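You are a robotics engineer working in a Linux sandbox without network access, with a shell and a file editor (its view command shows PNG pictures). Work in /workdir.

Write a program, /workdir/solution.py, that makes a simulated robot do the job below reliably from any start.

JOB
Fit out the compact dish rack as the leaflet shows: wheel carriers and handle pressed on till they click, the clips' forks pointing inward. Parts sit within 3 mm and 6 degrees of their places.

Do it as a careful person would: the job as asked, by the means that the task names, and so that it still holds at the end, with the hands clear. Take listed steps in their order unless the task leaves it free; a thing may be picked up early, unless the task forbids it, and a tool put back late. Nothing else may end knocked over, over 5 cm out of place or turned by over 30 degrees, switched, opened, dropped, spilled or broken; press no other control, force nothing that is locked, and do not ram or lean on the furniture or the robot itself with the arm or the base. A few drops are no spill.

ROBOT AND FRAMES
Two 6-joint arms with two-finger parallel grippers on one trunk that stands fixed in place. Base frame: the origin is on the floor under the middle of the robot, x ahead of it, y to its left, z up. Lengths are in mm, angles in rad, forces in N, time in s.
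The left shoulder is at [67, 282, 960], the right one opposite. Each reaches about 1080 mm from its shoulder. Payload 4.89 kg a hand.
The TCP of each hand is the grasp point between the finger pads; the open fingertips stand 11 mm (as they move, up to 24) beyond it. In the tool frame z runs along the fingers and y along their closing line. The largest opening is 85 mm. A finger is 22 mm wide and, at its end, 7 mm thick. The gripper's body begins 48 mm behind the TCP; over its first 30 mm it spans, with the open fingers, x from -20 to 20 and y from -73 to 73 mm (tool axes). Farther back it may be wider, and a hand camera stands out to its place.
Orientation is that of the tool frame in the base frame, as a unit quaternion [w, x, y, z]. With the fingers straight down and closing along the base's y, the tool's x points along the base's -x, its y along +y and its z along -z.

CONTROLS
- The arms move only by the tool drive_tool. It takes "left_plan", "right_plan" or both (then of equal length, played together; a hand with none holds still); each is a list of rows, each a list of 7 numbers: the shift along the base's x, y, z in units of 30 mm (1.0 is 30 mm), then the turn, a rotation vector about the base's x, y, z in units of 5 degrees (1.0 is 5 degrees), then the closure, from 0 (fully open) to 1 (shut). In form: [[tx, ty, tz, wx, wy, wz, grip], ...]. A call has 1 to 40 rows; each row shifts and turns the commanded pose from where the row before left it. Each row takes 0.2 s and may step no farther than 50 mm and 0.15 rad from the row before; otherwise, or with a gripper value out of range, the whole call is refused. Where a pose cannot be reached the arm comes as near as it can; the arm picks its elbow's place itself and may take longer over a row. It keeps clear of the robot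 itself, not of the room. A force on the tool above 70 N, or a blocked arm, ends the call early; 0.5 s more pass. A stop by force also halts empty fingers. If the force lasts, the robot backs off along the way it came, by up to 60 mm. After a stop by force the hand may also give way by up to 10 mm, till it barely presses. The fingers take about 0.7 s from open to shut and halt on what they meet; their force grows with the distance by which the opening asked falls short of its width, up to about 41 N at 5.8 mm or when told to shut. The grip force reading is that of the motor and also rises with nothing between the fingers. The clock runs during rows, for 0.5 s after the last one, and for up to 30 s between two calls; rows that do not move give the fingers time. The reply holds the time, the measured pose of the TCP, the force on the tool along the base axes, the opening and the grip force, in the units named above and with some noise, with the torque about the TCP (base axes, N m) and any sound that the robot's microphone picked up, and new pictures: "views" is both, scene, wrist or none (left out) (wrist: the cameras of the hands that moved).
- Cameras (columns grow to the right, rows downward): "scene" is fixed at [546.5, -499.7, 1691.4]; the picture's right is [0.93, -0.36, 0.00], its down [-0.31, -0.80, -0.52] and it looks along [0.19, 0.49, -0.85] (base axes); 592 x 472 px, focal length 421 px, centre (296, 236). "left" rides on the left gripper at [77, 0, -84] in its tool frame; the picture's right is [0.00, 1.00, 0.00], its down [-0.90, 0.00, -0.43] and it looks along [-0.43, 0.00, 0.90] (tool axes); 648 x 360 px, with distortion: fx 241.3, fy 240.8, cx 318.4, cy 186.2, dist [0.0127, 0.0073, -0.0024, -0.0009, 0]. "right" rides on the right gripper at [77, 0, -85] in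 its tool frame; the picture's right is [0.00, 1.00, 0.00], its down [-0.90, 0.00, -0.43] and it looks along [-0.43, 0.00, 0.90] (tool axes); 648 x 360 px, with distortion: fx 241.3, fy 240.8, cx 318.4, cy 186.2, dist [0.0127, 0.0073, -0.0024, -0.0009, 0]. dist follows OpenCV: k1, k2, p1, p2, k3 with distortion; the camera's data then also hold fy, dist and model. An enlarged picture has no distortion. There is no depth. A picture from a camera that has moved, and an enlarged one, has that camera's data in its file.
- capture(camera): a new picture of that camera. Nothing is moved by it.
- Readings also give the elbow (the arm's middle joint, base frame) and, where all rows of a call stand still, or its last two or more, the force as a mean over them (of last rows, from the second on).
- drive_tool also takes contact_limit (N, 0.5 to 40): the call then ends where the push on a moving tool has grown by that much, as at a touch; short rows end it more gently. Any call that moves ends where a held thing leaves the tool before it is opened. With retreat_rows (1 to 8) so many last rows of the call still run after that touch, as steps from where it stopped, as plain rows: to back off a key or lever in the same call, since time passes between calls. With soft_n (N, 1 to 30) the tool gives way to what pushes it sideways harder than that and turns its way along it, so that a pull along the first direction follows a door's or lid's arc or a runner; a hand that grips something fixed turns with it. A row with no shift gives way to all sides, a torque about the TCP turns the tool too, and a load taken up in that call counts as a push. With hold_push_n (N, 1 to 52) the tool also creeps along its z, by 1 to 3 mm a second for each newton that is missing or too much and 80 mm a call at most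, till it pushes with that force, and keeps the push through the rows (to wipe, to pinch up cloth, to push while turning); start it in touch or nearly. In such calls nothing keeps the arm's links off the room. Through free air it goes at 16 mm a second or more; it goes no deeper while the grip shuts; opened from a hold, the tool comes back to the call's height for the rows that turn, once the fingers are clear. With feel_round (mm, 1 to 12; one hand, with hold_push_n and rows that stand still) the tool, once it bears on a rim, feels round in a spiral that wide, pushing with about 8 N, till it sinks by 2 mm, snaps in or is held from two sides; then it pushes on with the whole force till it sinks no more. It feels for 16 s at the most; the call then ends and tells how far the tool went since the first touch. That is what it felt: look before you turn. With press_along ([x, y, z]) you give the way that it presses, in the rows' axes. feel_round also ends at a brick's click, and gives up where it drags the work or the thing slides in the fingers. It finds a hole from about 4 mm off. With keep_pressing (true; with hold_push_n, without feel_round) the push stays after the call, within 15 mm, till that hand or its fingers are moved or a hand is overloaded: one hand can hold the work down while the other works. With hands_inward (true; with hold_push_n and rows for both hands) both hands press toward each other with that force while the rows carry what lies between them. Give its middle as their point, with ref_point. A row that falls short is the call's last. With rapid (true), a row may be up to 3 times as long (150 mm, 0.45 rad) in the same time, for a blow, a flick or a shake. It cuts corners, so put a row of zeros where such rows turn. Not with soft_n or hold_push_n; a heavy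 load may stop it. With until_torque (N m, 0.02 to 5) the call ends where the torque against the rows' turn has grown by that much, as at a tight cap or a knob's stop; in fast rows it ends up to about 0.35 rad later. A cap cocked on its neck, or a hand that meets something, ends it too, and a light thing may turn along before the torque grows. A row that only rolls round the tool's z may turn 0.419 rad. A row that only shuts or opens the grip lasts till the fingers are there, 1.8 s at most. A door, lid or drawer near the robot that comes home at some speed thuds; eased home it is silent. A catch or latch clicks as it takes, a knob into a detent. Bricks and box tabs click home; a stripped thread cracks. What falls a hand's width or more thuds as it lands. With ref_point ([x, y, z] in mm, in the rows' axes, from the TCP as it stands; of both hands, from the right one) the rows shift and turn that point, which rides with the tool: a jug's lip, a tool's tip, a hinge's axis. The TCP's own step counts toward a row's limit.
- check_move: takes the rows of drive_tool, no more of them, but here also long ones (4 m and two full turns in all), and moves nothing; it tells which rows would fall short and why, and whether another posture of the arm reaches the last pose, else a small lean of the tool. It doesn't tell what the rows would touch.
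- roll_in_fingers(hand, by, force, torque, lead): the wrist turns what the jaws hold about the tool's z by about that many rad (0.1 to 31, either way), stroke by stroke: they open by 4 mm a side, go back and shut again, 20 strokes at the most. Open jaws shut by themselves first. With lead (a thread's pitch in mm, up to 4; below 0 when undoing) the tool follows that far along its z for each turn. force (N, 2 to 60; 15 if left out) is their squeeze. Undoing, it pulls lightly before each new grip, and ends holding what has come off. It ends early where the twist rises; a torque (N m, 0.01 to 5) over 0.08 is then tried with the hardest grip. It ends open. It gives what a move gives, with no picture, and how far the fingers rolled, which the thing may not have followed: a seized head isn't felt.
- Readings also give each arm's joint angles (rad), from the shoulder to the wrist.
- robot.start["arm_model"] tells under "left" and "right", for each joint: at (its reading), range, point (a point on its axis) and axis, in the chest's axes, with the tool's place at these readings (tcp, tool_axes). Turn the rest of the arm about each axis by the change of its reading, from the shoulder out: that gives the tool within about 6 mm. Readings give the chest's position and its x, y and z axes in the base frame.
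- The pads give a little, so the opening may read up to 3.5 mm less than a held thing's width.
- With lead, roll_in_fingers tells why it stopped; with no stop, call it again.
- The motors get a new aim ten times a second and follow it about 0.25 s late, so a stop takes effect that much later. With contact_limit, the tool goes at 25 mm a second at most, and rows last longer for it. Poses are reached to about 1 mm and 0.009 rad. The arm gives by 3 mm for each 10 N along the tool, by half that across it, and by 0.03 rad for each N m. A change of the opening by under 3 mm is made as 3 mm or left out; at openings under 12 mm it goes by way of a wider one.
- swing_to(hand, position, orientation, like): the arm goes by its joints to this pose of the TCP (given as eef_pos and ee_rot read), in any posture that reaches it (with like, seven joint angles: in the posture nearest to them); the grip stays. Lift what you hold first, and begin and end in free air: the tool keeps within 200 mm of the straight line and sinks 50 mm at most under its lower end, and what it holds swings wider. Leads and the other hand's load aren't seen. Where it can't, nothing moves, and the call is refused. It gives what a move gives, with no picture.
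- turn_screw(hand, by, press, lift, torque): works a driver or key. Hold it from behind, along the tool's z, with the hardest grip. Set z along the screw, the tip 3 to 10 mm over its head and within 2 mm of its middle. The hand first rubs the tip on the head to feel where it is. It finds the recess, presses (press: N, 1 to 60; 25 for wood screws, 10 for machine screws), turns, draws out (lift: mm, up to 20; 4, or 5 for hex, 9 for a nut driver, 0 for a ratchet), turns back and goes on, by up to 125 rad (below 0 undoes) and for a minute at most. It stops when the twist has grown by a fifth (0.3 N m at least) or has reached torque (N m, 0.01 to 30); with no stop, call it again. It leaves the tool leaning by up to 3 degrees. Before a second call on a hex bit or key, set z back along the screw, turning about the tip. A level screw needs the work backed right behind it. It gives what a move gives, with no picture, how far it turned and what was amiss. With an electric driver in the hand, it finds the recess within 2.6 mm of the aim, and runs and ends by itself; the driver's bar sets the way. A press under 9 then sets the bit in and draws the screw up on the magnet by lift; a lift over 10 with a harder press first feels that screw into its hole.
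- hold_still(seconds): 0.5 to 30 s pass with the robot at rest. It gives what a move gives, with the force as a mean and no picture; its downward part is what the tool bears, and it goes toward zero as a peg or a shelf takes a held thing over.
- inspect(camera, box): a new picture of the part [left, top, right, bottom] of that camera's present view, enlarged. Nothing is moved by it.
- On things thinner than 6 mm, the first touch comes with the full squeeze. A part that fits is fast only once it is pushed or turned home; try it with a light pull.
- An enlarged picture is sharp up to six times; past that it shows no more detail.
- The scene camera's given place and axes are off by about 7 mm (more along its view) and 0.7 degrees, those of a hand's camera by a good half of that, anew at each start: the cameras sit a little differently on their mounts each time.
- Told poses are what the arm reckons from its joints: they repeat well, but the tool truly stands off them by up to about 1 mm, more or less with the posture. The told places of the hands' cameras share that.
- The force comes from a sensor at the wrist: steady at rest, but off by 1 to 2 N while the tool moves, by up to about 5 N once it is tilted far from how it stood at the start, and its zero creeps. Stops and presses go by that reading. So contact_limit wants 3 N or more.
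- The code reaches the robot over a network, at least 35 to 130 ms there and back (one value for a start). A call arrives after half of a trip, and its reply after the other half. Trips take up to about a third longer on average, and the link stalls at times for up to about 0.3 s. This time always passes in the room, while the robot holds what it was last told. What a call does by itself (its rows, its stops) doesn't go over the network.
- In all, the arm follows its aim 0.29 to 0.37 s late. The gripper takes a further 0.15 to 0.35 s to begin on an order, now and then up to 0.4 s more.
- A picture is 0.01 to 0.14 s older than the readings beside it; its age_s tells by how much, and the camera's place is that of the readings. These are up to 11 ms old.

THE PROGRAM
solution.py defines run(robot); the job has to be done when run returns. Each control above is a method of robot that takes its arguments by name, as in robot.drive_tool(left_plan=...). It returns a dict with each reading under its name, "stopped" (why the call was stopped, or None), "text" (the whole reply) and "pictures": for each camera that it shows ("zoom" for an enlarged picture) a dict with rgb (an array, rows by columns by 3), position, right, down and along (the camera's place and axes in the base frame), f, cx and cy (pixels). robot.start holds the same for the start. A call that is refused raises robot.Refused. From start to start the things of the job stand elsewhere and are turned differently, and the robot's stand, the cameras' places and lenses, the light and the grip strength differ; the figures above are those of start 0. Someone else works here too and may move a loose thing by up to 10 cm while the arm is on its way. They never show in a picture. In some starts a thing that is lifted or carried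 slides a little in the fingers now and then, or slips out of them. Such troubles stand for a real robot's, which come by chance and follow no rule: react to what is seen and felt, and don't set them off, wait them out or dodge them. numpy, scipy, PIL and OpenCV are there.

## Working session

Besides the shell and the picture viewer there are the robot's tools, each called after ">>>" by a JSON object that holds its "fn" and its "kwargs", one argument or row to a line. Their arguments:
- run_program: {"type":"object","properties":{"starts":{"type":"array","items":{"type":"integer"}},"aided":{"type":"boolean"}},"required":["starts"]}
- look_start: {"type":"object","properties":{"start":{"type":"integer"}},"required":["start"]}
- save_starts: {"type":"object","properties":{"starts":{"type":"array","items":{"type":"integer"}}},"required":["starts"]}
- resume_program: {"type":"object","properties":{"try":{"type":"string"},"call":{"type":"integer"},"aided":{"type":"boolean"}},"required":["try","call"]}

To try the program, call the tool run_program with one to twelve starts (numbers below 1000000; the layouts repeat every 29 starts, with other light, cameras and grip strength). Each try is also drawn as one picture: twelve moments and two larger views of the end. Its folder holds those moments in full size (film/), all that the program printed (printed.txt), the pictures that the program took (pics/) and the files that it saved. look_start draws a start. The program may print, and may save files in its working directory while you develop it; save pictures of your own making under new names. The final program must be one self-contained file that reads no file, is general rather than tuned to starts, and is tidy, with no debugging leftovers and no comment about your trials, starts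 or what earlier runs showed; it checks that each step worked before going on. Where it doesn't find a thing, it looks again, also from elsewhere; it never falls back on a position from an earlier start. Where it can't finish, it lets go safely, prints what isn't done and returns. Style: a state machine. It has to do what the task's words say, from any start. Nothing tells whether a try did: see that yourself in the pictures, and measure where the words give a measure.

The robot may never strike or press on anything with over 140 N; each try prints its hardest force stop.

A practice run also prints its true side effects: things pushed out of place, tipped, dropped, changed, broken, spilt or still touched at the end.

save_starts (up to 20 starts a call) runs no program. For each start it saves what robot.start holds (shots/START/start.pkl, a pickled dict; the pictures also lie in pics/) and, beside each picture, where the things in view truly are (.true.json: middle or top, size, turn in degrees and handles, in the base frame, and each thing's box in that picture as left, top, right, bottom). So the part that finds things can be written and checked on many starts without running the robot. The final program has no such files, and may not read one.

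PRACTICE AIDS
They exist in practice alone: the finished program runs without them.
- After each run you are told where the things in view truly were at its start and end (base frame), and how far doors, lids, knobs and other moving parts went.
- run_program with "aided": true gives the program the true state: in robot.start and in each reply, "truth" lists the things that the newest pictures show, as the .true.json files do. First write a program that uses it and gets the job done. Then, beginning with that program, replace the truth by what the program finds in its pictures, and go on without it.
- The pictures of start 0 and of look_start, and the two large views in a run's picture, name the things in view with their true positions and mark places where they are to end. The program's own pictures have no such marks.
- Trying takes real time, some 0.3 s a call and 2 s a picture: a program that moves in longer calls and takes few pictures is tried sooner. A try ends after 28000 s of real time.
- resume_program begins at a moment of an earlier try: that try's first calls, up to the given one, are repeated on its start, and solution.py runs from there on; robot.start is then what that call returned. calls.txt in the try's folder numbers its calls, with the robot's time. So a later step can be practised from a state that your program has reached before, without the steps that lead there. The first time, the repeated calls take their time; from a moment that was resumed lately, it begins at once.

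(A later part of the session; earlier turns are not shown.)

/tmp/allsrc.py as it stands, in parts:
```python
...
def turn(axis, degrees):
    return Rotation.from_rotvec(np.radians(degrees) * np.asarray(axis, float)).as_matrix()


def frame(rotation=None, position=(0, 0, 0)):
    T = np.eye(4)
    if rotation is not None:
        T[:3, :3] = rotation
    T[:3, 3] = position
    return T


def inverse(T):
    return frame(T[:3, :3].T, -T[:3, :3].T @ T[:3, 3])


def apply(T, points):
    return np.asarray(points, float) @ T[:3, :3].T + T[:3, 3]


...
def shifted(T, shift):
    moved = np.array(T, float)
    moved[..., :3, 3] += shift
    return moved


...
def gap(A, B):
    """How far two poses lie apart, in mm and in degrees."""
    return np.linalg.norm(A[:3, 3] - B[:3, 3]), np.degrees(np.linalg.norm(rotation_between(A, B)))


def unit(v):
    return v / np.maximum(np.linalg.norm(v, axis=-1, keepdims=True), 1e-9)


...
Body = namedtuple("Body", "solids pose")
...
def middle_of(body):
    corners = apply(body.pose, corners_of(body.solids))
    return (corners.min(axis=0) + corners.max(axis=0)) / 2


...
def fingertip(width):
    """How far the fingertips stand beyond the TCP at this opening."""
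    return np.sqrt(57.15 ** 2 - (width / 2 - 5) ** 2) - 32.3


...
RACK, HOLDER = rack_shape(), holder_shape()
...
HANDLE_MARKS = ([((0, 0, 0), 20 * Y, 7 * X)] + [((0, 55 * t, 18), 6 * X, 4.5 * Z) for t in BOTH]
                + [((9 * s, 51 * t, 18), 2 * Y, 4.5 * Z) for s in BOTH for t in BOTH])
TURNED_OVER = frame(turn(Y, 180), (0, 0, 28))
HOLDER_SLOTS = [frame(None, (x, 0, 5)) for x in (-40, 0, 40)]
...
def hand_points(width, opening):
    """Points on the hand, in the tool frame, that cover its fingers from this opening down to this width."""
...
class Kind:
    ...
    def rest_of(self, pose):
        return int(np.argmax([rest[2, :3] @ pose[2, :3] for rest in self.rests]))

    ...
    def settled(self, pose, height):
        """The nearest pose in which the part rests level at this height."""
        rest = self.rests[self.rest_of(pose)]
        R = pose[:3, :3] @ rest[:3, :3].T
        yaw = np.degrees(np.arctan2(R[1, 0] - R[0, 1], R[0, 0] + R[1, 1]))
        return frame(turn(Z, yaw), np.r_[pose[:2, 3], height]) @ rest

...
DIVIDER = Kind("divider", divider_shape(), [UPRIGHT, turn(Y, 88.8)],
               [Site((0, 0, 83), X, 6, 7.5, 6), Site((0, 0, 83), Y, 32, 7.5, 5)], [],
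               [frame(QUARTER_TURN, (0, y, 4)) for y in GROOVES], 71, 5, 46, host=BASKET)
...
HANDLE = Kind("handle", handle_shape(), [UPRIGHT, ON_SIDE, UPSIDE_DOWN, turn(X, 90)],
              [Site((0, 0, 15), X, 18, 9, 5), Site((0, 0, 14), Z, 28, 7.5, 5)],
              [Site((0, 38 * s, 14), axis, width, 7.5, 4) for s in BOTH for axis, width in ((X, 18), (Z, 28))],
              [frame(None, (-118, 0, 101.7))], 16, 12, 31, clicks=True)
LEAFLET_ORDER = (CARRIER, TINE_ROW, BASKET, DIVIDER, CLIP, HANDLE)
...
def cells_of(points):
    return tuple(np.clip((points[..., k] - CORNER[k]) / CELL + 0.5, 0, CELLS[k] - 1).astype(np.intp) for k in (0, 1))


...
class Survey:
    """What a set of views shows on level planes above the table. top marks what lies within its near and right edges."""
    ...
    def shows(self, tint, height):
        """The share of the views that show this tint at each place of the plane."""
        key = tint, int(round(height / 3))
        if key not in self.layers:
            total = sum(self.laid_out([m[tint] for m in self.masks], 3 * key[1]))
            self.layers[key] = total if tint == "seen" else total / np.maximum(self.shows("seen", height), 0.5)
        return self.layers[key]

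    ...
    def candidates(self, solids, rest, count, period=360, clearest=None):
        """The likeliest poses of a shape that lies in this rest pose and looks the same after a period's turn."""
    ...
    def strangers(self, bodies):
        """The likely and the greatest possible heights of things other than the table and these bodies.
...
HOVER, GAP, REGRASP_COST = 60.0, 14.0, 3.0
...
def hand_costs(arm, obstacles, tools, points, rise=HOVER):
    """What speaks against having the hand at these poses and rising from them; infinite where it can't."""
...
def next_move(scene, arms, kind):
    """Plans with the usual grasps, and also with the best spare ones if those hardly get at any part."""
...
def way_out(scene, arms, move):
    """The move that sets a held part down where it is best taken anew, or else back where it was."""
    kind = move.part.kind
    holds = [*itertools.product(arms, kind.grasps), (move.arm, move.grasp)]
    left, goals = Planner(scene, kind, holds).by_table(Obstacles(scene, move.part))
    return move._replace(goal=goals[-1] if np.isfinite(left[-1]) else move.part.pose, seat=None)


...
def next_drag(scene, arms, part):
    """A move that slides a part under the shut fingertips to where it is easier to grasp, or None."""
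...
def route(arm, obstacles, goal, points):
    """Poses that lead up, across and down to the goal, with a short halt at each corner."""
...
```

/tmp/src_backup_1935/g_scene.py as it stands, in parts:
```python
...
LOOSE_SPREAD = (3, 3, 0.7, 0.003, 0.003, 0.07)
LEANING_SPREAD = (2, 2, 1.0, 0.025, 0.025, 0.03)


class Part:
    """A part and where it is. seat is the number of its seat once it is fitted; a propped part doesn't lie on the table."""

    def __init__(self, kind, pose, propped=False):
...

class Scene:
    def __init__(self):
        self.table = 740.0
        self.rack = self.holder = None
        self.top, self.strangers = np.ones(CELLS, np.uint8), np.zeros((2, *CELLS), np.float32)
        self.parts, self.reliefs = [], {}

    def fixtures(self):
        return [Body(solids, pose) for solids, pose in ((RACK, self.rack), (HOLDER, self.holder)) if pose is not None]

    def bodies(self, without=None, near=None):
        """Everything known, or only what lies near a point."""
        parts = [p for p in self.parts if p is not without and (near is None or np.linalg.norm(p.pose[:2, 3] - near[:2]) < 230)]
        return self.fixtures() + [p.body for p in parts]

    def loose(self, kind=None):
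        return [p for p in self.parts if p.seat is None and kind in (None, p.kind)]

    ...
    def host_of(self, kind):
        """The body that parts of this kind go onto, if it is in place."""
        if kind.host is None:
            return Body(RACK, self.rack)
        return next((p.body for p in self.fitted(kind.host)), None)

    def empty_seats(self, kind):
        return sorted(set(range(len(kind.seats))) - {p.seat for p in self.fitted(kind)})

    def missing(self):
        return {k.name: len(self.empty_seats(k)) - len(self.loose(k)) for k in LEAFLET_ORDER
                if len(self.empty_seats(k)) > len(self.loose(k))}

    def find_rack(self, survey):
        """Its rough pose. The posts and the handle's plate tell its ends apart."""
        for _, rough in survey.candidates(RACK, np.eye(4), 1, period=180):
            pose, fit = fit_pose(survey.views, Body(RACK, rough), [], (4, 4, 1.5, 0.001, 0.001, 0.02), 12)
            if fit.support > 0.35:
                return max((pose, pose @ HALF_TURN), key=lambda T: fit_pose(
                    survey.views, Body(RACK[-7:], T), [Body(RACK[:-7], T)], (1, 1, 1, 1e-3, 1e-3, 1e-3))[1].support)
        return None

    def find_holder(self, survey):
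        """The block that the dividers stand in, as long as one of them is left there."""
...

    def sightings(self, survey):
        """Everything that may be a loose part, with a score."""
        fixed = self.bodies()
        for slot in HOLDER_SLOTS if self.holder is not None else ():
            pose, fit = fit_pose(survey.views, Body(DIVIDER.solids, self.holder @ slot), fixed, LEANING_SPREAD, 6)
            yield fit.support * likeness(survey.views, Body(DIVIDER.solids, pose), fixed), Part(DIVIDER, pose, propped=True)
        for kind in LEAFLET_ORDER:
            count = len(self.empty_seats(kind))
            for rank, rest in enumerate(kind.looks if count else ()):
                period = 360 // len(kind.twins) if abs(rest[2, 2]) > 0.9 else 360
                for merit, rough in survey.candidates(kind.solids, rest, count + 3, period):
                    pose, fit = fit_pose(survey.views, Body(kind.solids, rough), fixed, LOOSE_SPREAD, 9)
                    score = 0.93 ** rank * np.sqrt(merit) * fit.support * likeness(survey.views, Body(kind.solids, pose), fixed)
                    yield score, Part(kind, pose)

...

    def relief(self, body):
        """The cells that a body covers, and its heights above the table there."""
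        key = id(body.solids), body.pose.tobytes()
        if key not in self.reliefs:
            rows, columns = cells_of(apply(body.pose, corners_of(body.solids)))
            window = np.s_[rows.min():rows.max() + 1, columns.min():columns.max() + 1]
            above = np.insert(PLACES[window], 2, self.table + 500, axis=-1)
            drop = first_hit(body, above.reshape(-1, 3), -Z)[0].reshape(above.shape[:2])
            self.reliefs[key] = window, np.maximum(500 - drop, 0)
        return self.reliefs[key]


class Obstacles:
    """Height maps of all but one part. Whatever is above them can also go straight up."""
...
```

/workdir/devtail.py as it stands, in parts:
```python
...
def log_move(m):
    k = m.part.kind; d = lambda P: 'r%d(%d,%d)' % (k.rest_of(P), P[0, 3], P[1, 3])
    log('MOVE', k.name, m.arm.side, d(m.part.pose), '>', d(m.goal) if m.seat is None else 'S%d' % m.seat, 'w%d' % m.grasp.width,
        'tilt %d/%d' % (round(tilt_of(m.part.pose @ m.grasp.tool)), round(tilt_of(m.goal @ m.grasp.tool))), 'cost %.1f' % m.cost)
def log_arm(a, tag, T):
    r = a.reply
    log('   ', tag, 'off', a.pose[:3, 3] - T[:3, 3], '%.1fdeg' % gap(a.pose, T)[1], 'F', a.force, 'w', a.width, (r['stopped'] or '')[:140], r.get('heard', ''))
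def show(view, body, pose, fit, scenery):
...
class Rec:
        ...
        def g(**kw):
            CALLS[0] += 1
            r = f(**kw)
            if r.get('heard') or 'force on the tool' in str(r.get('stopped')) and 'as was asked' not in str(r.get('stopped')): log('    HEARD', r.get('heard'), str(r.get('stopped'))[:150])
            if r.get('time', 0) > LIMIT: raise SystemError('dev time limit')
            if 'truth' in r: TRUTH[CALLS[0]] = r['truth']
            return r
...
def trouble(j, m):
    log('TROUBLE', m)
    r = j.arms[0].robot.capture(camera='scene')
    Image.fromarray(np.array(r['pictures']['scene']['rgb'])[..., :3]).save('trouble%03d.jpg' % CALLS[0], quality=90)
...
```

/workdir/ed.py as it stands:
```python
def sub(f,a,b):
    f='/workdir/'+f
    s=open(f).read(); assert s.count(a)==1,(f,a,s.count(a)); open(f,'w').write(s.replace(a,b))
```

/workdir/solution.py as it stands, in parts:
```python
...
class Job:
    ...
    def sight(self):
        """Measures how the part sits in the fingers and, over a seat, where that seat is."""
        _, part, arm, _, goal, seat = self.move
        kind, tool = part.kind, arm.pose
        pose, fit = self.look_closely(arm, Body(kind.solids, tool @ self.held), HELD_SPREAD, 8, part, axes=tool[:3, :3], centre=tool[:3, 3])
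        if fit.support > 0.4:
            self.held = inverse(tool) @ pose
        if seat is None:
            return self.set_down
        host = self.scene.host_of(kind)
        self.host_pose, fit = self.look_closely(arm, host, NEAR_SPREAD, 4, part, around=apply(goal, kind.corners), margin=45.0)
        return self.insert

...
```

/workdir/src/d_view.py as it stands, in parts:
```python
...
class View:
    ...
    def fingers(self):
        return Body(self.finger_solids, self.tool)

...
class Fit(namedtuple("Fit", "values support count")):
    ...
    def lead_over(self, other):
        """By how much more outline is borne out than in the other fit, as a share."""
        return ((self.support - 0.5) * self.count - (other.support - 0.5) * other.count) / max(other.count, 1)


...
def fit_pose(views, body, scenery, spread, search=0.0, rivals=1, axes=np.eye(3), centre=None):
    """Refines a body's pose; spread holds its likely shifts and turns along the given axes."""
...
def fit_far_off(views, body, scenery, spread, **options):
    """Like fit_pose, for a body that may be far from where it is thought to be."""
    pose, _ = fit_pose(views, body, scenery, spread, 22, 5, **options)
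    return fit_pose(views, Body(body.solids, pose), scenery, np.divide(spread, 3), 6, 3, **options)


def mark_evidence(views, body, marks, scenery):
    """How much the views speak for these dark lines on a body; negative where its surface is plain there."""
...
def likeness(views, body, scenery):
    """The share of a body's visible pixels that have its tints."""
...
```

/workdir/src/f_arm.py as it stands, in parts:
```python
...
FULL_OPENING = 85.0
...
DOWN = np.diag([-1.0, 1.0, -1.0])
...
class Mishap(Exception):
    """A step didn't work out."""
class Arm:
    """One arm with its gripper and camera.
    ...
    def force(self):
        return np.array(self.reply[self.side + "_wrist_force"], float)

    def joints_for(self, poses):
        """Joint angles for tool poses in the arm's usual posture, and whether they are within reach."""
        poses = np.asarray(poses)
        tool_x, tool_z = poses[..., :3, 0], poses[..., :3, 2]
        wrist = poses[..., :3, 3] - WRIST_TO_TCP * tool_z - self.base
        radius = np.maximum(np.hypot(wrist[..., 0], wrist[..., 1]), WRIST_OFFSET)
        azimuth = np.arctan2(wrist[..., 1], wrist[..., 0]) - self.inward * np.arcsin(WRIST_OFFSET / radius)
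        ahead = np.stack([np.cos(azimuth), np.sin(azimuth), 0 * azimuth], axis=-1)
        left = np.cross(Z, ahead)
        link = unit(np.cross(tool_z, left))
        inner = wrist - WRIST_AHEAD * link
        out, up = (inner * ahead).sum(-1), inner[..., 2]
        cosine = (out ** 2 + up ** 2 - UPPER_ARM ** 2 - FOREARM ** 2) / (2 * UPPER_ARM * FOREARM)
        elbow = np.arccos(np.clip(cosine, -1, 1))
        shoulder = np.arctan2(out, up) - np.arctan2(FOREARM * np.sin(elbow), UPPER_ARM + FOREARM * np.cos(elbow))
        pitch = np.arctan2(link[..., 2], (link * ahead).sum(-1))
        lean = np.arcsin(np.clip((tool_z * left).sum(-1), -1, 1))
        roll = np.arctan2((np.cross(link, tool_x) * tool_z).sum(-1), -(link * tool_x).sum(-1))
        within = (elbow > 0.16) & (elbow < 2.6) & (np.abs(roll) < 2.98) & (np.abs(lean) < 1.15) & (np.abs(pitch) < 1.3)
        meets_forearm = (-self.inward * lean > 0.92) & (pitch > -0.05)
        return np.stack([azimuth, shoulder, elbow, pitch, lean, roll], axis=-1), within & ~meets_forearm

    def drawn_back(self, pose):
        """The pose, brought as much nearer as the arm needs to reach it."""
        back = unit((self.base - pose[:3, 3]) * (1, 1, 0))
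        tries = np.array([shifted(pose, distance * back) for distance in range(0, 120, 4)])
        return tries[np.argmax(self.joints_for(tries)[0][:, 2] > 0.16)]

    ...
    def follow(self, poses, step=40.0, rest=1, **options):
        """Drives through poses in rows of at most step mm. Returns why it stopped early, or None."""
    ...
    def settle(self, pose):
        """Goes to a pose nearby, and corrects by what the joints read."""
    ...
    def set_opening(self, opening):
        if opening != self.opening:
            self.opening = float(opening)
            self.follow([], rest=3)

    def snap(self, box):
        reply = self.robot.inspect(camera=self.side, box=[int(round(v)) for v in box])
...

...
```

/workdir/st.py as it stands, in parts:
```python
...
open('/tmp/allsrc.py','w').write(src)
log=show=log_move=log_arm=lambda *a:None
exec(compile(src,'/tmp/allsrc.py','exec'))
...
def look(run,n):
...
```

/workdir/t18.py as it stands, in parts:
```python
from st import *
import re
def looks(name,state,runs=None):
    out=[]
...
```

```bash
cd /workdir && export OMP_NUM_THREADS=1 && python3 - <<'EOF'
from ed import sub
sub('src/g_scene.py','''LEANING_SPREAD = (2, 2, 1.0, 0.025, 0.025, 0.03)
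''','''LEANING_SPREAD = (2, 2, 1.0, 0.025, 0.025, 0.03)
TUMBLED_SPREAD = (6, 6, 5, 0.15, 0.15, 0.15)
FITTED_SPREAD = (2, 2, 2, 0.02, 0.02, 0.02)
RACK_SPREAD = (4, 4, 1.5, 0.001, 0.001, 0.02)
OFF_SEAT = 5.0
''')
sub('src/g_scene.py','''pose, fit = fit_pose(survey.views, Body(RACK, rough), [], (4, 4, 1.5, 0.001, 0.001, 0.02), 12)''','''pose, fit = fit_pose(survey.views, Body(RACK, rough), [], RACK_SPREAD, 12)''')
sub('src/g_scene.py','''

class Scene:
''','''

def right_way_up(kind, pose, views, scenery):
    """The pose, or the one turned over if this is the handle and its marks say so."""
    if kind is not HANDLE:
        return pose
    kept, turned = (mark_evidence(views, Body(kind.solids, T), HANDLE_MARKS, scenery) for T in (pose, pose @ TURNED_OVER))
    return pose @ TURNED_OVER if turned > kept + 0.2 else pose


def tumbled(rest):
    """A rest pose as it may be after a fall: leaning, lying on something, or both."""
    yield rest
    for tilt, ways in ((18, 6), (40, 8)):
        for way in np.arange(ways) * 360 / ways:
            yield frame(turn(turn(Z, way) @ X, tilt)) @ rest


class Scene:
''')
s=open('src/g_scene.py').read()
a=s.index('    def sightings('); b=s.index('    def relief(')
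new='''    def locate(self, views, part, scenery):
        """Measures a loose part. One that doesn't fit as it is thought to lie may be leaning on something."""
        kind, propped = part.kind, part.propped
        pose, fit = fit_pose(views, part.body, scenery, LEANING_SPREAD if propped else LOOSE_SPREAD, 10, 5)
        if fit.support < 0.8:
            leaning, better = fit_far_off(views, part.body, scenery, TUMBLED_SPREAD)
            if better.support > 0.6 and better.lead_over(fit) > 0.15:
                pose, fit = fit_pose(views, Body(kind.solids, kind.settled(leaning, self.table)), scenery, LOOSE_SPREAD, 4)
                propped = better.lead_over(fit) > 0.1
                pose, fit = (leaning, better) if propped else (pose, fit)
        part.pose, part.propped = right_way_up(kind, pose, views, scenery), propped
        return fit

    def sightings(self, survey, propped):
        """Everything that may be a part that lies on the table or is propped up in one of these poses, with a score."""
        fixed = self.bodies()
        for part in propped:
            part.pose, fit = fit_pose(survey.views, part.body, fixed, LEANING_SPREAD, 6)
            yield fit.support * likeness(survey.views, part.body, fixed), part
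        for kind in LEAFLET_ORDER:
            count = len(self.empty_seats(kind))
            for rank, rest in enumerate(kind.looks if count else ()):
                period = 360 // len(kind.twins) if abs(rest[2, 2]) > 0.9 else 360
                for merit, rough in survey.candidates(kind.solids, rest, count + 3, period):
                    pose, fit = fit_pose(survey.views, Body(kind.solids, rough), fixed, LOOSE_SPREAD, 9)
                    score = 0.93 ** rank * np.sqrt(merit) * fit.support * likeness(survey.views, Body(kind.solids, pose), fixed)
                    yield score, Part(kind, pose)

    def odd_sightings(self, survey, kind):
        """Everything that may be a part of this kind that fell onto other things, with a score."""
        return []

    def admit(self, sightings, least):
        """Takes the best sightings for parts, as long as they are wanted and their place is free."""
        for score, part in sorted(sightings, key=lambda sighting: -sighting[0]):
            rivals = [p.body for p in self.parts if p.kind is part.kind] if part.propped else self.bodies()
            if score > least and self.missing(part.kind) and not any(map(part.touches, rivals)):
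                part.score = score  #DEV
                self.parts.append(part)

    def check_fitted(self, views):
        """Counts a fitted part as loose again if it isn't seen on its seat."""
        fitted = [p for p in self.parts if p.seat is not None]
        for part in fitted:
            scenery = self.fixtures() + [p.body for p in fitted if p is not part]
            pose, fit = fit_pose(views, part.body, scenery, FITTED_SPREAD, 6)
            if fit.support < 0.65:
                other, better = fit_far_off(views, part.body, scenery, TUMBLED_SPREAD)
                pose, fit = (other, better) if better.lead_over(fit) > 0.15 else (pose, fit)
            log("  fitted", part.kind.name, part.seat, round(part.kind.offset(pose, part.pose), 1), round(fit.support, 2), fit.count)  #DEV
            if fit.support < 0.3 or part.kind.offset(pose, part.pose) > OFF_SEAT:
                part.pose, part.propped, part.seat = pose, True, None

    def take_stock(self, survey):
        """Replaces the loose parts and the unknown obstacles by what the survey shows."""
        self.check_fitted(survey.views)
        propped = [p for p in self.loose() if p.propped]
        self.parts = [p for p in self.parts if p.seat is not None]
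        self.holder = self.find_holder(survey)
        if self.holder is not None:
            propped += [Part(DIVIDER, self.holder @ slot, propped=True) for slot in HOLDER_SLOTS]
        sightings = list(self.sightings(survey, propped))
        self.admit(sightings, 0.45)
        self.admit(sightings + [s for kind in LEAFLET_ORDER if self.missing(kind) for s in self.odd_sightings(survey, kind)], 0.3)
        for part in self.loose():
            self.locate(survey.views, part, self.bodies(part, near=part.pose[:3, 3]))
        self.top, self.strangers = survey.top, np.array(survey.strangers(self.bodies()))

'''
s=s[:a]+new+s[b:]
s=s.replace('''    def missing(self):
        return {k.name: len(self.empty_seats(k)) - len(self.loose(k)) for k in LEAFLET_ORDER
                if len(self.empty_seats(k)) > len(self.loose(k))}
''','''    def missing(self, kind):
        return len(self.empty_seats(kind)) - len(self.loose(kind))
''')
open('src/g_scene.py','w').write(s)
EOF
cat > src/i_job.py <<'EOF'


# ---------------------------------------------------------------- the job

# Where the hands look from: ahead, outward, height, yaw outward and tilt forward.
OUTLOOKS = ((680, 370, 1090, 0, 0), (930, 420, 1090, -90, 15), (880, 100, 1075, 0, 12),
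            (690, 60, 1060, 0, 0), (770, 60, 1040, 80, 0))
OUTLOOK_CHANGES = ((0, 0, 0, 0, 0), (-40, 50, 10, -25, 5), (-15, -30, 0, 25, 5))
WIDE_BOX, FINGER_BOX = (81, 0, 567, 270), (130, 144, 518, 360)
NEAR_SPREAD = (1.5, 1.5, 1.0, 0.003, 0.003, 0.005)
HELD_SPREAD = (2.0, 0.5, 2.0, 0.012, 0.06, 0.02)
SLIPPED_SPREAD = (6.0, 0.5, 6.0, 0.015, 0.25, 0.02)
PROBES = (0, 1.7, -1.7, 3.4, -3.4, 0)
HARDEST_PRESS, HOLDER_DEPTH = 52.0, 21.0
MOST_TRIES, MOST_SETBACKS, MOST_MISHAPS, MOST_MOVES = 4, 3, 16, 80


class Job:
    """Each state is a method that returns the next state. A Mishap leads to recover.

    move is the pick and place under way; held is the pose of its part in the tool frame while the hand has it.
    """

    def __init__(self, robot):
        self.robot, self.scene = robot, Scene()
        self.arms = [Arm(robot, side) for side in ("left", "right")]
        self.move = self.held = self.seen_goal = None
        self.surveys = self.vain_surveys = self.mishaps = self.moves = self.tries = self.setbacks = 0
        self.checked = False

    def run(self):
        state = self.survey
        while state:
            log("==", state.__name__)  #DEV
            try:
                state = state()
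            except (Mishap, self.robot.Refused) as mishap:
                print("Trouble:", mishap)
                trouble(self, mishap)  #DEV
                self.mishaps += 1
                if state == self.finish:
                    break
                state = self.recover if self.mishaps < MOST_MISHAPS + 6 else self.finish
        self.report()

    # ---- moving about

    def travel(self, arm, goal):
        """Takes the hand to the goal with what it holds, after the other hand has made way."""
        for other in self.arms:
            if other is not arm and gap(other.pose, other.parked)[0] > 20:
                self.drive(other, other.parked)
        self.drive(arm, goal)

    def drive(self, arm, goal):
        holding = self.held is not None and arm is self.move.arm
        width = round(arm.width)
        points = hand_points(width, width)
        if holding:
            points = np.concatenate([points, apply(self.held, self.move.part.kind.points)])
        arm.aim = arm.pose
        stopped = arm.follow(route(arm, Obstacles(self.scene, self.move.part if holding else None), goal, points))
        if holding and not self.grips():
            raise Mishap("the %s slipped out" % self.move.part.kind.name)
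        if stopped or gap(arm.pose, goal)[0] > 5 or gap(arm.pose, goal)[1] > 4:
            raise Mishap("the %s hand didn't get where it should" % arm.side)

    def hover_over(self, tool):
        """A pose above the move's tool pose, and the widest opening that has room there."""
        arm, obstacles = self.move.arm, Obstacles(self.scene, self.move.part)
        for opening, rise in itertools.product((FULL_OPENING, 60.0), (HOVER, HOVER + 25, HOVER + 50)):
            if np.isfinite(hand_costs(arm, obstacles, shifted(tool, (rise - 12) * Z)[None], hand_points(opening, opening), 12)):
                return shifted(tool, rise * Z), opening
        return shifted(tool, HOVER * Z), self.move.grasp.opening

    def lift(self, height=HOVER):
        arm = self.move.arm
        arm.aim = arm.pose
        rises = [shifted(arm.pose, share * height * Z) for share in (1, 0.75, 0.5, 0.25)]
        if arm.follow([rises[np.argmax(arm.joints_for(rises)[0][:, 2] > 0.1)]], step=20):
            raise Mishap("the %s hand was stopped as it rose" % arm.side)

    def grips(self):
        width = self.move.grasp.width
        return max(width - 5, 0.4 * width) < self.move.arm.width < width + 4

    def lower(self, tool, engage, touch):
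        """Lets the held part down onto a seat. If it lands beside it, probes along the pads and then feels round.

        Returns whether the part got in.
        """
        arm, along, height = self.move.arm, unit(tool[:3, 0] * (1, 1, 0)), engage + 4
        for number, offset in enumerate(PROBES):
            if number:
                height = max(height, arm.height_over(tool) + 3)
                arm.follow([shifted(arm.aim, (height - arm.height_over(tool)) * Z)])
            arm.settle(shifted(tool, offset * along + height * Z))
            arm.follow([shifted(tool, offset * along - 2 * Z)], contact_limit=touch)
            log_arm(arm, "probe" if number else "in", tool)  #DEV
            if arm.height_over(tool) < engage / 2 or not self.grips():
                break
        else:
            arm.follow([], rest=3, hold_push_n=touch + 6, press_along=[0, 0, -1], feel_round=5)
            arm.aim = arm.pose
            log_arm(arm, "felt", tool)  #DEV
        return arm.height_over(tool) < engage / 2 and self.grips()

    def press(self, tool, idle):
        """Pushes the part on in small steps, firmly if it has to click, and eases off again. Returns whether it is home."""
        arm, kind = self.move.arm, self.move.part.kind
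        for _ in range(16):
            home = "snap" in arm.heard if kind.clicks else arm.height_over(tool) < 0.5
            if home or arm.force[2] - idle > (HARDEST_PRESS if kind.clicks else 8) or arm.height_over(tool) < -6:
                break
            if arm.follow([shifted(arm.aim, -2.5 * Z)], rest=2):
                break
            log_arm(arm, "pressed", tool)  #DEV
        if arm.force[2] - idle > 4:
            arm.follow([arm.pose], step=4)
            log_arm(arm, "eased", tool)  #DEV
        return "snap" in arm.heard if kind.clicks else arm.height_over(tool) < 8

    # ---- looking

    def sweep(self, arm):
        """Pictures of the table from one hand, and at first one of its fingers."""
        views, outward = [], -arm.inward
        arm.set_opening(FULL_OPENING)
        for x, y, z, yaw, tilt in np.add(OUTLOOKS, OUTLOOK_CHANGES[self.surveys % len(OUTLOOK_CHANGES)]):
            self.travel(arm, arm.drawn_back(frame(turn(Y, -tilt) @ turn(Z, yaw * outward) @ DOWN, (x, 20 + y * outward, z))))
            views.append(arm.snap(WIDE_BOX))
            if len(views) == 1 and self.scene.rack is None:
                arm.finger_view = arm.snap(FINGER_BOX)
        return views

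    def calibrate(self, sweeps):
        """Finds the rack, and by it and the fingers how each camera sits on its hand."""
        for arm, views in sweeps.items():
            calibrate(views, arm.finger_view)
        rough = self.scene.find_rack(Survey(sum(sweeps.values(), []), self.scene.table))
        if rough is None:
            raise Mishap("the rack isn't to be seen")
        racks = []
        for arm, views in sweeps.items():
            rack = fit_pose(views, Body(RACK, rough), [], RACK_SPREAD, 8)[0]
            for _ in range(3):
                rack, fit = calibrate(views, arm.finger_view, rack)
            log("calibrated", arm.side, rack[:3, 3], fit.support, (inverse(arm.told_mount) @ views[0].mount)[:3, 3])  #DEV
            arm.mount = views[0].mount
            racks.append(rack)
        rack = np.mean(racks, axis=0)
        self.scene.rack = frame(turn(Z, np.degrees(np.arctan2(rack[1, 0], rack[0, 0]))), rack[:3, 3])
        self.scene.table = rack[2, 3]

    def look_at(self, pose, margin=25.0):
        """A picture of the move's part at this pose, and the other things around there."""
        part = self.move.part
        return self.move.arm.look_at(apply(pose, part.kind.corners), margin), self.scene.bodies(part, near=pose[:3, 3])

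    def measure_hold(self):
        """Finds how the part sits in the fingers."""
        kind, tool = self.move.part.kind, self.move.arm.pose
        body, axes = Body(kind.solids, tool @ self.held), {"axes": tool[:3, :3], "centre": tool[:3, 3]}
        view, scenery = self.look_at(body.pose)
        pose, fit = fit_pose([view], body, scenery, HELD_SPREAD, 10, 5, **axes)
        if fit.support < 0.8:
            slipped, better = fit_far_off([view], body, scenery, SLIPPED_SPREAD, **axes)
            pose, fit = (slipped, better) if better.support > 0.6 and better.lead_over(fit) > 0.2 else (pose, fit)
        show(view, body, pose, fit, scenery)  #DEV
        if fit.support > 0.4:
            self.held = inverse(tool) @ right_way_up(kind, pose, [view], scenery)

    def measure_seat(self):
        """Finds where the move's goal is as this hand sees it."""
        kind, goal = self.move.part.kind, self.move.goal
        host = self.scene.host_of(kind)
        view, scenery = self.look_at(goal, 45.0)
        scenery = [body for body in scenery if body.solids is not host.solids] + [Body(kind.solids, view.tool @ self.held)]
        pose, fit = fit_pose([view], host, scenery, NEAR_SPREAD, 4)
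        show(view, host, pose, fit, scenery)  #DEV
        self.seen_goal = pose @ inverse(host.pose) @ goal

    # ---- states

    def survey(self):
        """Looks over the table with both hands, from other places each time until a part has been fitted."""
        try:
            sweeps = {arm: self.sweep(arm) for arm in self.arms}
        finally:
            self.surveys += 1
        if self.scene.rack is None:
            self.calibrate(sweeps)
        fitted = [part.body for part in self.scene.parts if part.seat is not None]
        for views in sweeps.values():
            rack = fit_pose(views, Body(RACK, self.scene.rack), fitted, NEAR_SPREAD, 4)[0]
            for view in views:
                view.tool = self.scene.rack @ inverse(rack) @ view.tool
        self.scene.take_stock(Survey(sum(sweeps.values(), []), self.scene.table))
        log_stock(self.scene)  #DEV
        self.checked = True
        return self.choose

    def choose(self):
        """Plans the next move for the leaflet's first unfinished step."""
        self.move = None
        kind = next((kind for kind in LEAFLET_ORDER if self.scene.empty_seats(kind)), None)
        if kind is None:
            return self.finish if self.checked else self.survey
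        if self.mishaps >= MOST_MISHAPS or self.moves >= MOST_MOVES:
            return self.finish
        parts = self.scene.loose(kind)
        self.move = next_move(self.scene, self.arms, kind) if parts else None
        if self.move is None:
            drags = filter(None, (next_drag(self.scene, self.arms, part) for part in parts))
            self.move = min(drags, key=lambda move: move.cost, default=None)
        if self.move is None:
            self.vain_surveys += 1
            return self.survey if self.vain_surveys <= len(OUTLOOK_CHANGES) else self.finish
        self.moves, self.tries, self.setbacks, self.checked = self.moves + 1, 0, 0, False
        log_move(self.move)  #DEV
        return self.approach

    def approach(self):
        """Measures the part from just above it."""
        _, part, arm, grasp, _, _ = self.move
        expected = part.pose
        hover, opening = self.hover_over(expected @ grasp.tool)
        arm.set_opening(opening)
        self.travel(arm, hover)
        view, scenery = self.look_at(expected)
        fit = self.scene.locate([view], part, scenery)
        show(view, Body(part.kind.solids, expected), part.pose, fit, scenery)  #DEV
        if fit.support < 0.45:
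            raise Mishap("the %s isn't where it was seen" % part.kind.name)
        if max(gap(part.pose, expected)) > 4:
            return self.choose
        return self.grasp if grasp.width else self.drag

    def grasp(self):
        """Takes the part. Where the fingertips come close to the table, they find its top by touch."""
        _, part, arm, grasp, _, _ = self.move
        tool = part.pose @ grasp.tool
        clearance = apply(tool, hand_points(grasp.width, grasp.opening))[:, 2].min() - self.scene.table
        arm.set_opening(grasp.opening)
        arm.settle(shifted(tool, arm.height_over(tool) * Z))
        arm.follow([tool], contact_limit=6)
        log_arm(arm, "down", tool)  #DEV
        if arm.height_over(tool) > 3.5:
            raise Mishap("the fingers met something above the " + part.kind.name)
        if clearance < 4 and not part.propped:
            arm.follow([shifted(tool, -(clearance + 5) * Z)], step=1.2, contact_limit=3)
            log_arm(arm, "table", tool)  #DEV
            arm.follow([shifted(arm.aim, (0.7 + fingertip(grasp.width) - fingertip(grasp.opening)) * Z)])
        arm.set_opening(0)
        log_arm(arm, "shut", tool)  #DEV
        if not self.grips():
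            raise Mishap("the fingers missed the " + part.kind.name)
        self.held = inverse(arm.pose) @ part.pose
        self.lift()
        return self.carry

    def drag(self):
        """Slides a part under the shut fingertips to where it can be grasped."""
        _, part, arm, grasp, goal, _ = self.move
        tool = part.pose @ grasp.tool
        arm.set_opening(0)
        arm.settle(shifted(tool, arm.height_over(tool) * Z))
        arm.follow([shifted(tool, -4 * Z)], contact_limit=4)
        log_arm(arm, "touch", tool)  #DEV
        if abs(arm.height_over(tool)) > 3.5:
            raise Mishap("the fingertips didn't find the top of the " + part.kind.name)
        shift = (goal[:3, 3] - part.pose[:3, 3]) * (1, 1, 0)
        arm.follow([shifted(arm.aim, shift)], step=8, hold_push_n=5, press_along=[0, 0, -1])
        log_arm(arm, "dragged", shifted(tool, shift))  #DEV
        self.lift()
        self.move, self.surveys = None, 0
        return self.survey

    def carry(self):
        """Takes the part to just above its goal and checks how it sits in the fingers."""
        _, part, arm, _, goal, seat = self.move
        kind, before = part.kind, self.held
        height = kind.engage + GAP if seat is not None else HOLDER_DEPTH + GAP
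        self.travel(arm, shifted(goal, height * Z) @ inverse(self.held))
        self.measure_hold()
        if gap(self.held, before)[1] > 90:
            part.pose = part.pose @ TURNED_OVER
            self.move = self.move._replace(goal=goal @ TURNED_OVER)
            if seat is not None:
                self.move = self.move._replace(goal=part.pose, seat=None)
                return self.carry
        elif kind.offset(self.held, before) > 10 and self.tries < MOST_TRIES - 1:
            self.tries += 1
            return self.carry
        return self.set_down if seat is None else self.insert

    def set_down(self):
        """Puts the part on the table, or back into what it stood in."""
        _, part, arm, _, goal, _ = self.move
        tool = goal @ inverse(self.held)
        if part.propped and goal is part.pose:
            if not self.lower(tool, HOLDER_DEPTH, 4):
                raise Mishap("the %s doesn't go back where it was" % part.kind.name)
            return self.release
        arm.settle(shifted(tool, arm.height_over(tool) * Z))
        arm.follow([shifted(tool, -6 * Z)], contact_limit=4)
        log_arm(arm, "set", tool)  #DEV
        if arm.height_over(tool) > 7:
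            rows, columns = cells_of(apply(goal, part.kind.points))
            self.scene.strangers[:, rows, columns] = arm.height_over(tool)
            raise Mishap("something is in the way of setting down the " + part.kind.name)
        part.pose, part.propped = part.kind.settled(arm.pose @ self.held, self.scene.table), False
        return self.release

    def insert(self):
        """Puts the part onto its seat and presses it home."""
        _, part, arm, _, goal, seat = self.move
        kind, idle = part.kind, arm.force[2]
        self.measure_seat()
        tool = self.seen_goal @ inverse(self.held)
        arm.heard.clear()
        if self.lower(tool, kind.engage, kind.touch) and self.press(tool, idle):
            part.pose, part.propped, part.seat = goal, False, seat
            return self.release
        self.tries += 1
        self.lift(max(kind.engage + GAP - arm.height_over(tool), 5))
        if self.tries >= MOST_TRIES:
            raise Mishap("the %s doesn't go home" % kind.name)
        return self.carry

    def release(self):
        _, _, arm, grasp, _, seat = self.move
        self.held = None
        arm.set_opening(grasp.opening)
        self.lift()
        return self.choose if seat is None else self.verify

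    def verify(self):
        """Looks whether the part sits on its seat. In doubt, a survey decides."""
        _, part, arm, _, _, _ = self.move
        if np.isfinite(hand_costs(arm, Obstacles(self.scene), arm.pose[None], hand_points(FULL_OPENING, FULL_OPENING), 0)):
            arm.set_opening(FULL_OPENING)
        view, scenery = self.look_at(self.seen_goal)
        pose, fit = fit_pose([view], Body(part.kind.solids, self.seen_goal), scenery, FITTED_SPREAD, 8, 3)
        show(view, Body(part.kind.solids, self.seen_goal), pose, fit, scenery)  #DEV
        self.move, self.surveys, self.vain_surveys = None, 0, 0
        if fit.support < 0.55 or part.kind.offset(pose, self.seen_goal) > OFF_SEAT:
            raise Mishap("the %s doesn't seem to sit right" % part.kind.name)
        return self.choose

    def recover(self):
        """Sets down what the hand still holds; otherwise looks at everything anew. The pose that failed is shunned."""
        if self.move is None:
            return self.survey
        _, part, arm, grasp, goal, _ = self.move
        self.setbacks += 1
        if self.held is None:
            arm.snags.append(part.pose @ grasp.tool)
        elif self.grips() and self.setbacks <= MOST_SETBACKS:
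            arm.snags.append(goal @ grasp.tool)
            self.move, self.tries = way_out(self.scene, self.arms, self.move), 0
            self.lift(GAP)
            return self.carry
        self.let_go()
        try:
            self.lift()
        finally:
            self.move = None
        return self.survey

    def let_go(self):
        """Opens the hand, after lowering what it holds until that rests on something."""
        _, part, arm, grasp, _, _ = self.move
        if self.held is not None and self.grips():
            drop = apply(arm.pose @ self.held, part.kind.corners)[:, 2].min() - self.scene.table
            arm.aim = arm.pose
            arm.follow([shifted(arm.pose, -(drop + 3) * Z)], contact_limit=4)
            part.pose, part.propped = arm.pose @ self.held, True
        self.held = None
        arm.set_opening(max(grasp.opening, arm.opening))

    def finish(self):
        if self.move is not None:
            self.let_go()
        for arm in self.arms:
            self.drive(arm, arm.parked)

    def report(self):
        undone = ["%d x %s" % (len(self.scene.empty_seats(kind)), kind.name) for kind in LEAFLET_ORDER if self.scene.empty_seats(kind)]
        print("Not fitted: " + ", ".join(undone) if undone else "The rack is fitted out.")


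def run(robot):
    Job(robot).run()
EOF
python3 - <<'EOF'
from ed import sub
sub('src/f_arm.py','''    def joints_for(self, poses):''','''    def height_over(self, tool):
        return self.pose[2, 3] - tool[2, 3]

    def joints_for(self, poses):''')
EOF
grep -n "missing()\|strangers" *.py src/*.py | grep -v "^solution" | cut -c1-150; cat t9.py; grep -n "^[0-9]" runs/014_start12/calls.txt | head -3 | cut -c1-200; head -c 600 runs/014_start12/calls.txt
```

```text
devtail.py:15:    d = dict(rack=sc.rack, table=sc.table, holder=sc.holder, top=sc.top, strangers=np.array(sc.strangers, np.float16), parts=[(LEAFLET_O
st.py:14:    sc.rack,sc.table,sc.holder,sc.top,sc.strangers=d['rack'],d['table'],d['holder'],d['top'],d['strangers'].astype(np.float32)
t10.py:5:    if sc.missing():
t10.py:7:        sc.strangers=np.array(sc.strangers)*(PLACES[...,1]>-380)
t11.py:4:    if sc.missing(): sc.parts=[p for p in sc.parts if p.kind is DIVIDER]+[p for p in true_parts(truth(s)) if p.kind is not DIVIDER]; sc.stran
t6.py:12:    print(s,sc.rack[:3,3],'edge',PLACES[sc.top>0].min(0),'holder',None if sc.holder is None else sc.holder[:3,3],'missing',sc.missing(),'wors
t6.py:13:    pickle.dump(([(LEAFLET_ORDER.index(p.kind),p.pose,p.propped) for p in sc.parts],sc.holder,sc.top,sc.strangers),open(f'/tmp/stock{s}.pkl',
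t9.py:3:    sc,arms,views=prep(s); L,sc.holder,sc.top,sc.strangers=pickle.load(open(f'/tmp/stock{s}.pkl','rb'))
t9.py:10:    im=np.dstack([sc.strangers[1]/330*255,np.clip((O.tight-sc.table)*2,0,255),np.clip(O.room*3,0,120)]).astype(np.uint8)[::-1,::-1]
src/e_find.py:93:    def strangers(self, bodies):
src/g_scene.py:47:        self.top, self.strangers = np.ones(CELLS, np.uint8), np.zeros((2, *CELLS), np.float32)
src/g_scene.py:162:        self.top, self.strangers = survey.top, np.array(survey.strangers(self.bodies()))
src/g_scene.py:181:        heights, possible = np.array(scene.strangers)
src/i_job.py:310:            self.scene.strangers[:, rows, columns] = arm.height_over(tool)
from off import *
def stock(s):
    sc,arms,views=prep(s); L,sc.holder,sc.top,sc.strangers=pickle.load(open(f'/tmp/stock{s}.pkl','rb'))
    sc.parts=[Part(LEAFLET_ORDER[k],p,pr) for k,p,pr in L]
    return sc,arms,views
if __name__=='__main__':
  ims=[]
  for s in range(9):
    sc,arms,views=stock(s); O=Obstacles(sc)
    im=np.dstack([sc.strangers[1]/330*255,np.clip((O.tight-sc.table)*2,0,255),np.clip(O.room*3,0,120)]).astype(np.uint8)[::-1,::-1]
    ims.append(cv2.resize(im[:,:700],None,fx=.7,fy=.7,interpolation=cv2.INTER_AREA))
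  tile(ims,3)
1:1 5.7 s drive_tool
2:2 8.3 s drive_tool
3:3 8.4 s inspect
1 5.7 s drive_tool
2 8.3 s drive_tool
3 8.4 s inspect
4 8.6 s inspect
5 12.7 s drive_tool
6 12.9 s inspect
7 17.6 s drive_tool
8 17.8 s inspect
9 20.9 s drive_tool
10 21.1 s inspect
11 24.8 s drive_tool
12 24.9 s inspect
13 31.3 s drive_tool
14 35.9 s drive_tool
15 36.0 s inspect
16 36.2 s inspect
17 40.4 s drive_tool
18 40.5 s inspect
19 45.3 s drive_tool
20 45.4 s inspect
21 48.8 s drive_tool
22 48.9 s inspect
23 52.7 s drive_tool
24 52.9 s inspect
25 89.4 s drive_tool
26 97.8 s drive_tool
27 97.9 s inspect
28 99.9 s drive_tool
29 101.0 s drive_tool
30 104.5 s drive_tool
31 106.4 s drive_too
```

```bash
cd /workdir && export OMP_NUM_THREADS=1 && python3 - <<'EOF'
from ed import sub
sub('src/i_job.py','''        if gap(self.held, before)[1] > 90:
            part.pose = part.pose @ TURNED_OVER
            self.move = self.move._replace(goal=goal @ TURNED_OVER)
            if seat is not None:
                self.move = self.move._replace(goal=part.pose, seat=None)
                return self.carry
        elif kind.offset''','''        if kind.offset''')
sub('src/i_job.py','inverse(tool) @ right_way_up(kind, pose, [view], scenery)','inverse(tool) @ pose')
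sub('src/g_scene.py','LOOSE_SPREAD, 10, 5)','LOOSE_SPREAD, 10, 5 if len(views) == 1 else 1)')
sub('devtail.py','def log_arm(a, tag, T):','''def log_stock(sc):
    log('stock', {k.name: sc.missing(k) for k in LEAFLET_ORDER if sc.missing(k)}, ' '.join('%s.r%d%s(%d,%d)%.2f' % (p.kind.name[:4], p.kind.rest_of(p.pose), '^' * p.propped, *p.pose[:2, 3], p.score) for p in sc.loose()))
def log_arm(a, tag, T):''')
sub('devtail.py',"""'F', a.force, 'w', a.width, (r['stopped'] or '')[:140], r.get('heard', ''))""","""'F', a.force, 'M', np.array(r[a.side + '_moment']), 'w', a.width, 'contact' if 'as was asked' in str(r['stopped']) else (r['stopped'] or '')[:140], r.get('heard', ''))""")
sub('st.py','log=show=log_move=log_arm=','log=show=log_move=log_arm=log_stock=')
EOF
cat > t27.py <<'EOF'
from st import *
from t18 import looks
for run,n in looks('divider','verify'):
    v,so,p0,p,sc=look(run,n); d,f=fit_pose([v],Body(so,p0),sc,FITTED_SPREAD,8,3)
    v,so,h0,h,sc=look(run,n-1); q,g=fit_pose([v],Body(so,h0),sc,NEAR_SPREAD,4)
    goal=inverse(h)@p0
    print(run[9:],n,'old',(middle_of(Body(DIVIDER.solids,d))-middle_of(Body(DIVIDER.solids,p0))),'new',(middle_of(Body(DIVIDER.solids,d))-middle_of(Body(DIVIDER.solids,q@goal))),'%.2f'%g.support,'hostshift',(q-h0)[:3,3],'groove %.1f'%goal[1,3])
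EOF
python3 t27.py
cat > t28.py <<'EOF'
from st import *
import resource
def log_(*a): print(*a)
for a in sys.argv[1:]:
    run,call=a.split(':'); call=int(call)
    S=sorted(int(f[-6:-3]) for f in glob.glob(f'runs/{run}/state*.gz')); prev=max([s for s in S if s<call] or [call])
    j=state(run,prev); V=survey(run,call); t=time.time()
    if prev==call: j.scene.parts=[]; j.scene.holder=None
    sc=j.scene; sc.take_stock(Survey(V,sc.table))
    print(a,'%.0fs'%(time.time()-t),resource.getrusage(0).ru_maxrss//1000,'MB',{k.name: sc.missing(k) for k in LEAFLET_ORDER if sc.missing(k)}, ' '.join('%s.r%d%s(%d,%d)%.2f' % (p.kind.name[:4], p.kind.rest_of(p.pose), '^' * p.propped, *p.pose[:2, 3], p.score) for p in sc.loose()))
EOF
ls runs/014_start6/survey* runs/014_start5/survey*; python3 t28.py 014_start3:24 014_start12:440
```

```text
0 53 old [ 0.93  0.56 -0.18] new [-1.86  0.43  2.18] 0.66 hostshift [ 0.72  0.47 -1.34] groove -46.0
0 57 old [ 0.11  1.29 -0.74] new [0.07 1.73 2.3 ] 0.74 hostshift [-1.61 -0.5  -1.17] groove 0.0
0 61 old [ 0.03  0.59 -0.22] new [-0.04  0.57  2.2 ] 0.66 hostshift [-1.93 -0.36 -0.94] groove 46.0
1 52 old [ 0.55  0.72 -0.44] new [0.27 0.81 2.22] 0.72 hostshift [ 2.82 -0.51 -1.05] groove 0.0
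1 56 old [-0.17 -0.03  0.04] new [-0.36 -0.05  2.55] 0.71 hostshift [ 3.19 -0.81 -0.88] groove 46.0
1 60 old [-0.14  1.11 -0.62] new [-0.19  0.94  1.66] 0.66 hostshift [ 3.08 -1.25 -0.62] groove -46.0
10 49 old [ 0.12  0.3  -0.02] new [-0.38  0.23  2.29] 0.77 hostshift [ 0.19 -0.43 -1.12] groove -46.0
10 61 old [-0.1  -0.8  -0.32] new [-0.75 -1.39  0.84] 0.86 hostshift [-0.1   0.72 -1.33] groove 0.0
11 51 old [ 0.78  0.08 -0.03] new [ 0.31 -0.05  2.2 ] 0.72 hostshift [-2.11 -1.22 -0.35] groove -46.0
11 55 old [-0.07  0.68 -0.39] new [-0.07  0.88  2.52] 0.74 hostshift [-2.58 -2.3  -0.35] groove 0.0
11 59 old [-0.76  0.12 -0.14] new [-0.47  0.24  2.6 ] 0.81 hostshift [-2.68 -2.92 -0.21] groove 46.0
12 51 old [ 0.93  0.39 -0.07] new [0.42 0.29 2.19] 0.72 hostshift [-0.11 -1.38 -0.82] groove -46.0
12 55 old [ 1.11  0.88 -0.4 ] new [1.01 0.97 2.61] 0.77 hostshift [-0.84 -2.   -1.14] groove 0.0
12 59 old [-0.23 -0.19  0.28] new [-0.41 -0.33  2.59] 0.63 hostshift [-0.32 -2.19 -0.9 ] groove 46.0
3 51 old [-0.38 -0.75 -0.18] new [-0.44 -0.81 -0.09] 0.84 hostshift [ 0.53  0.44 -1.04] groove -0.0
3 55 old [-0.52 -0.34  0.17] new [ 0.32 -0.45  0.44] 0.78 hostshift [-1.17  0.03 -1.06] groove 46.0
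3 59 old [ 1.43 -1.4  -1.24] new [ 1.35 -1.55  1.62] 0.76 hostshift [ 0.26  0.04 -1.29] groove -46.0
4 53 old [ 2.36  1.07 -0.51] new [3.52 0.97 1.88] 0.66 hostshift [-0.59 -1.48 -1.47] groove -46.0
4 57 old [ 1.02  1.19 -0.64] new [0.91 1.25 2.29] 0.75 hostshift [ 0.97 -1.43 -1.77] groove 0.0
4 63 old [-0.04  0.69 -0.15] new [-0.07  0.6   2.39] 0.67 hostshift [ 0.9  -1.16 -1.84] groove 46.0
5 72 old [-0.52 -0.62 -0.49] new [0.13 0.02 1.35] 0.75 hostshift [ 0.06 -0.79 -1.96] groove 0.0
5 76 old [-0.22 -0.93 -0.86] new [-0.14 -0.76  1.73] 0.73 hostshift [ 0.12  0.   -1.8 ] groove 46.0
7 56 old [-0.09  1.01 -0.57] new [0.08 0.69 1.58] 0.64 hostshift [-0.37 -0.51 -1.46] groove -46.0
7 60 old [-0.02  1.2  -0.71] new [-0.09  1.47  2.21] 0.74 hostshift [-1.76 -0.5  -1.43] groove -0.0
7 64 old [ 0.76  0.7  -0.29] new [0.77 0.67 2.29] 0.63 hostshift [-1.68 -0.46 -1.73] groove 46.0
runs/014_start5/survey024.pkl
runs/014_start5/survey130.pkl
runs/014_start5/survey160.pkl
runs/014_start5/survey190.pkl
runs/014_start5/survey471.pkl
runs/014_start5/survey529.pkl
runs/014_start6/survey024.pkl
014_start3:24 31s 417 MB {} divi.r0^(885,-130)0.88 hand.r1(640,489)0.84 divi.r0^(886,-90)0.82 divi.r0^(884,-170)0.79 whee.r0(737,-145)0.77 tine.r0(811,469)0.75 tine.r0(864,452)0.74 tine.r0(992,405)0.71 tine.r0(697,456)0.69 whee.r0(802,-125)0.68 whee.r1(998,-128)0.66 tine.r0(758,459)0.65 clip.r0(688,-297)0.65 bask.r0(842,-268)0.61 whee.r1(615,-105)0.61 clip.r0(669,-205)0.61
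014_start12:440 7s 417 MB {} 
```

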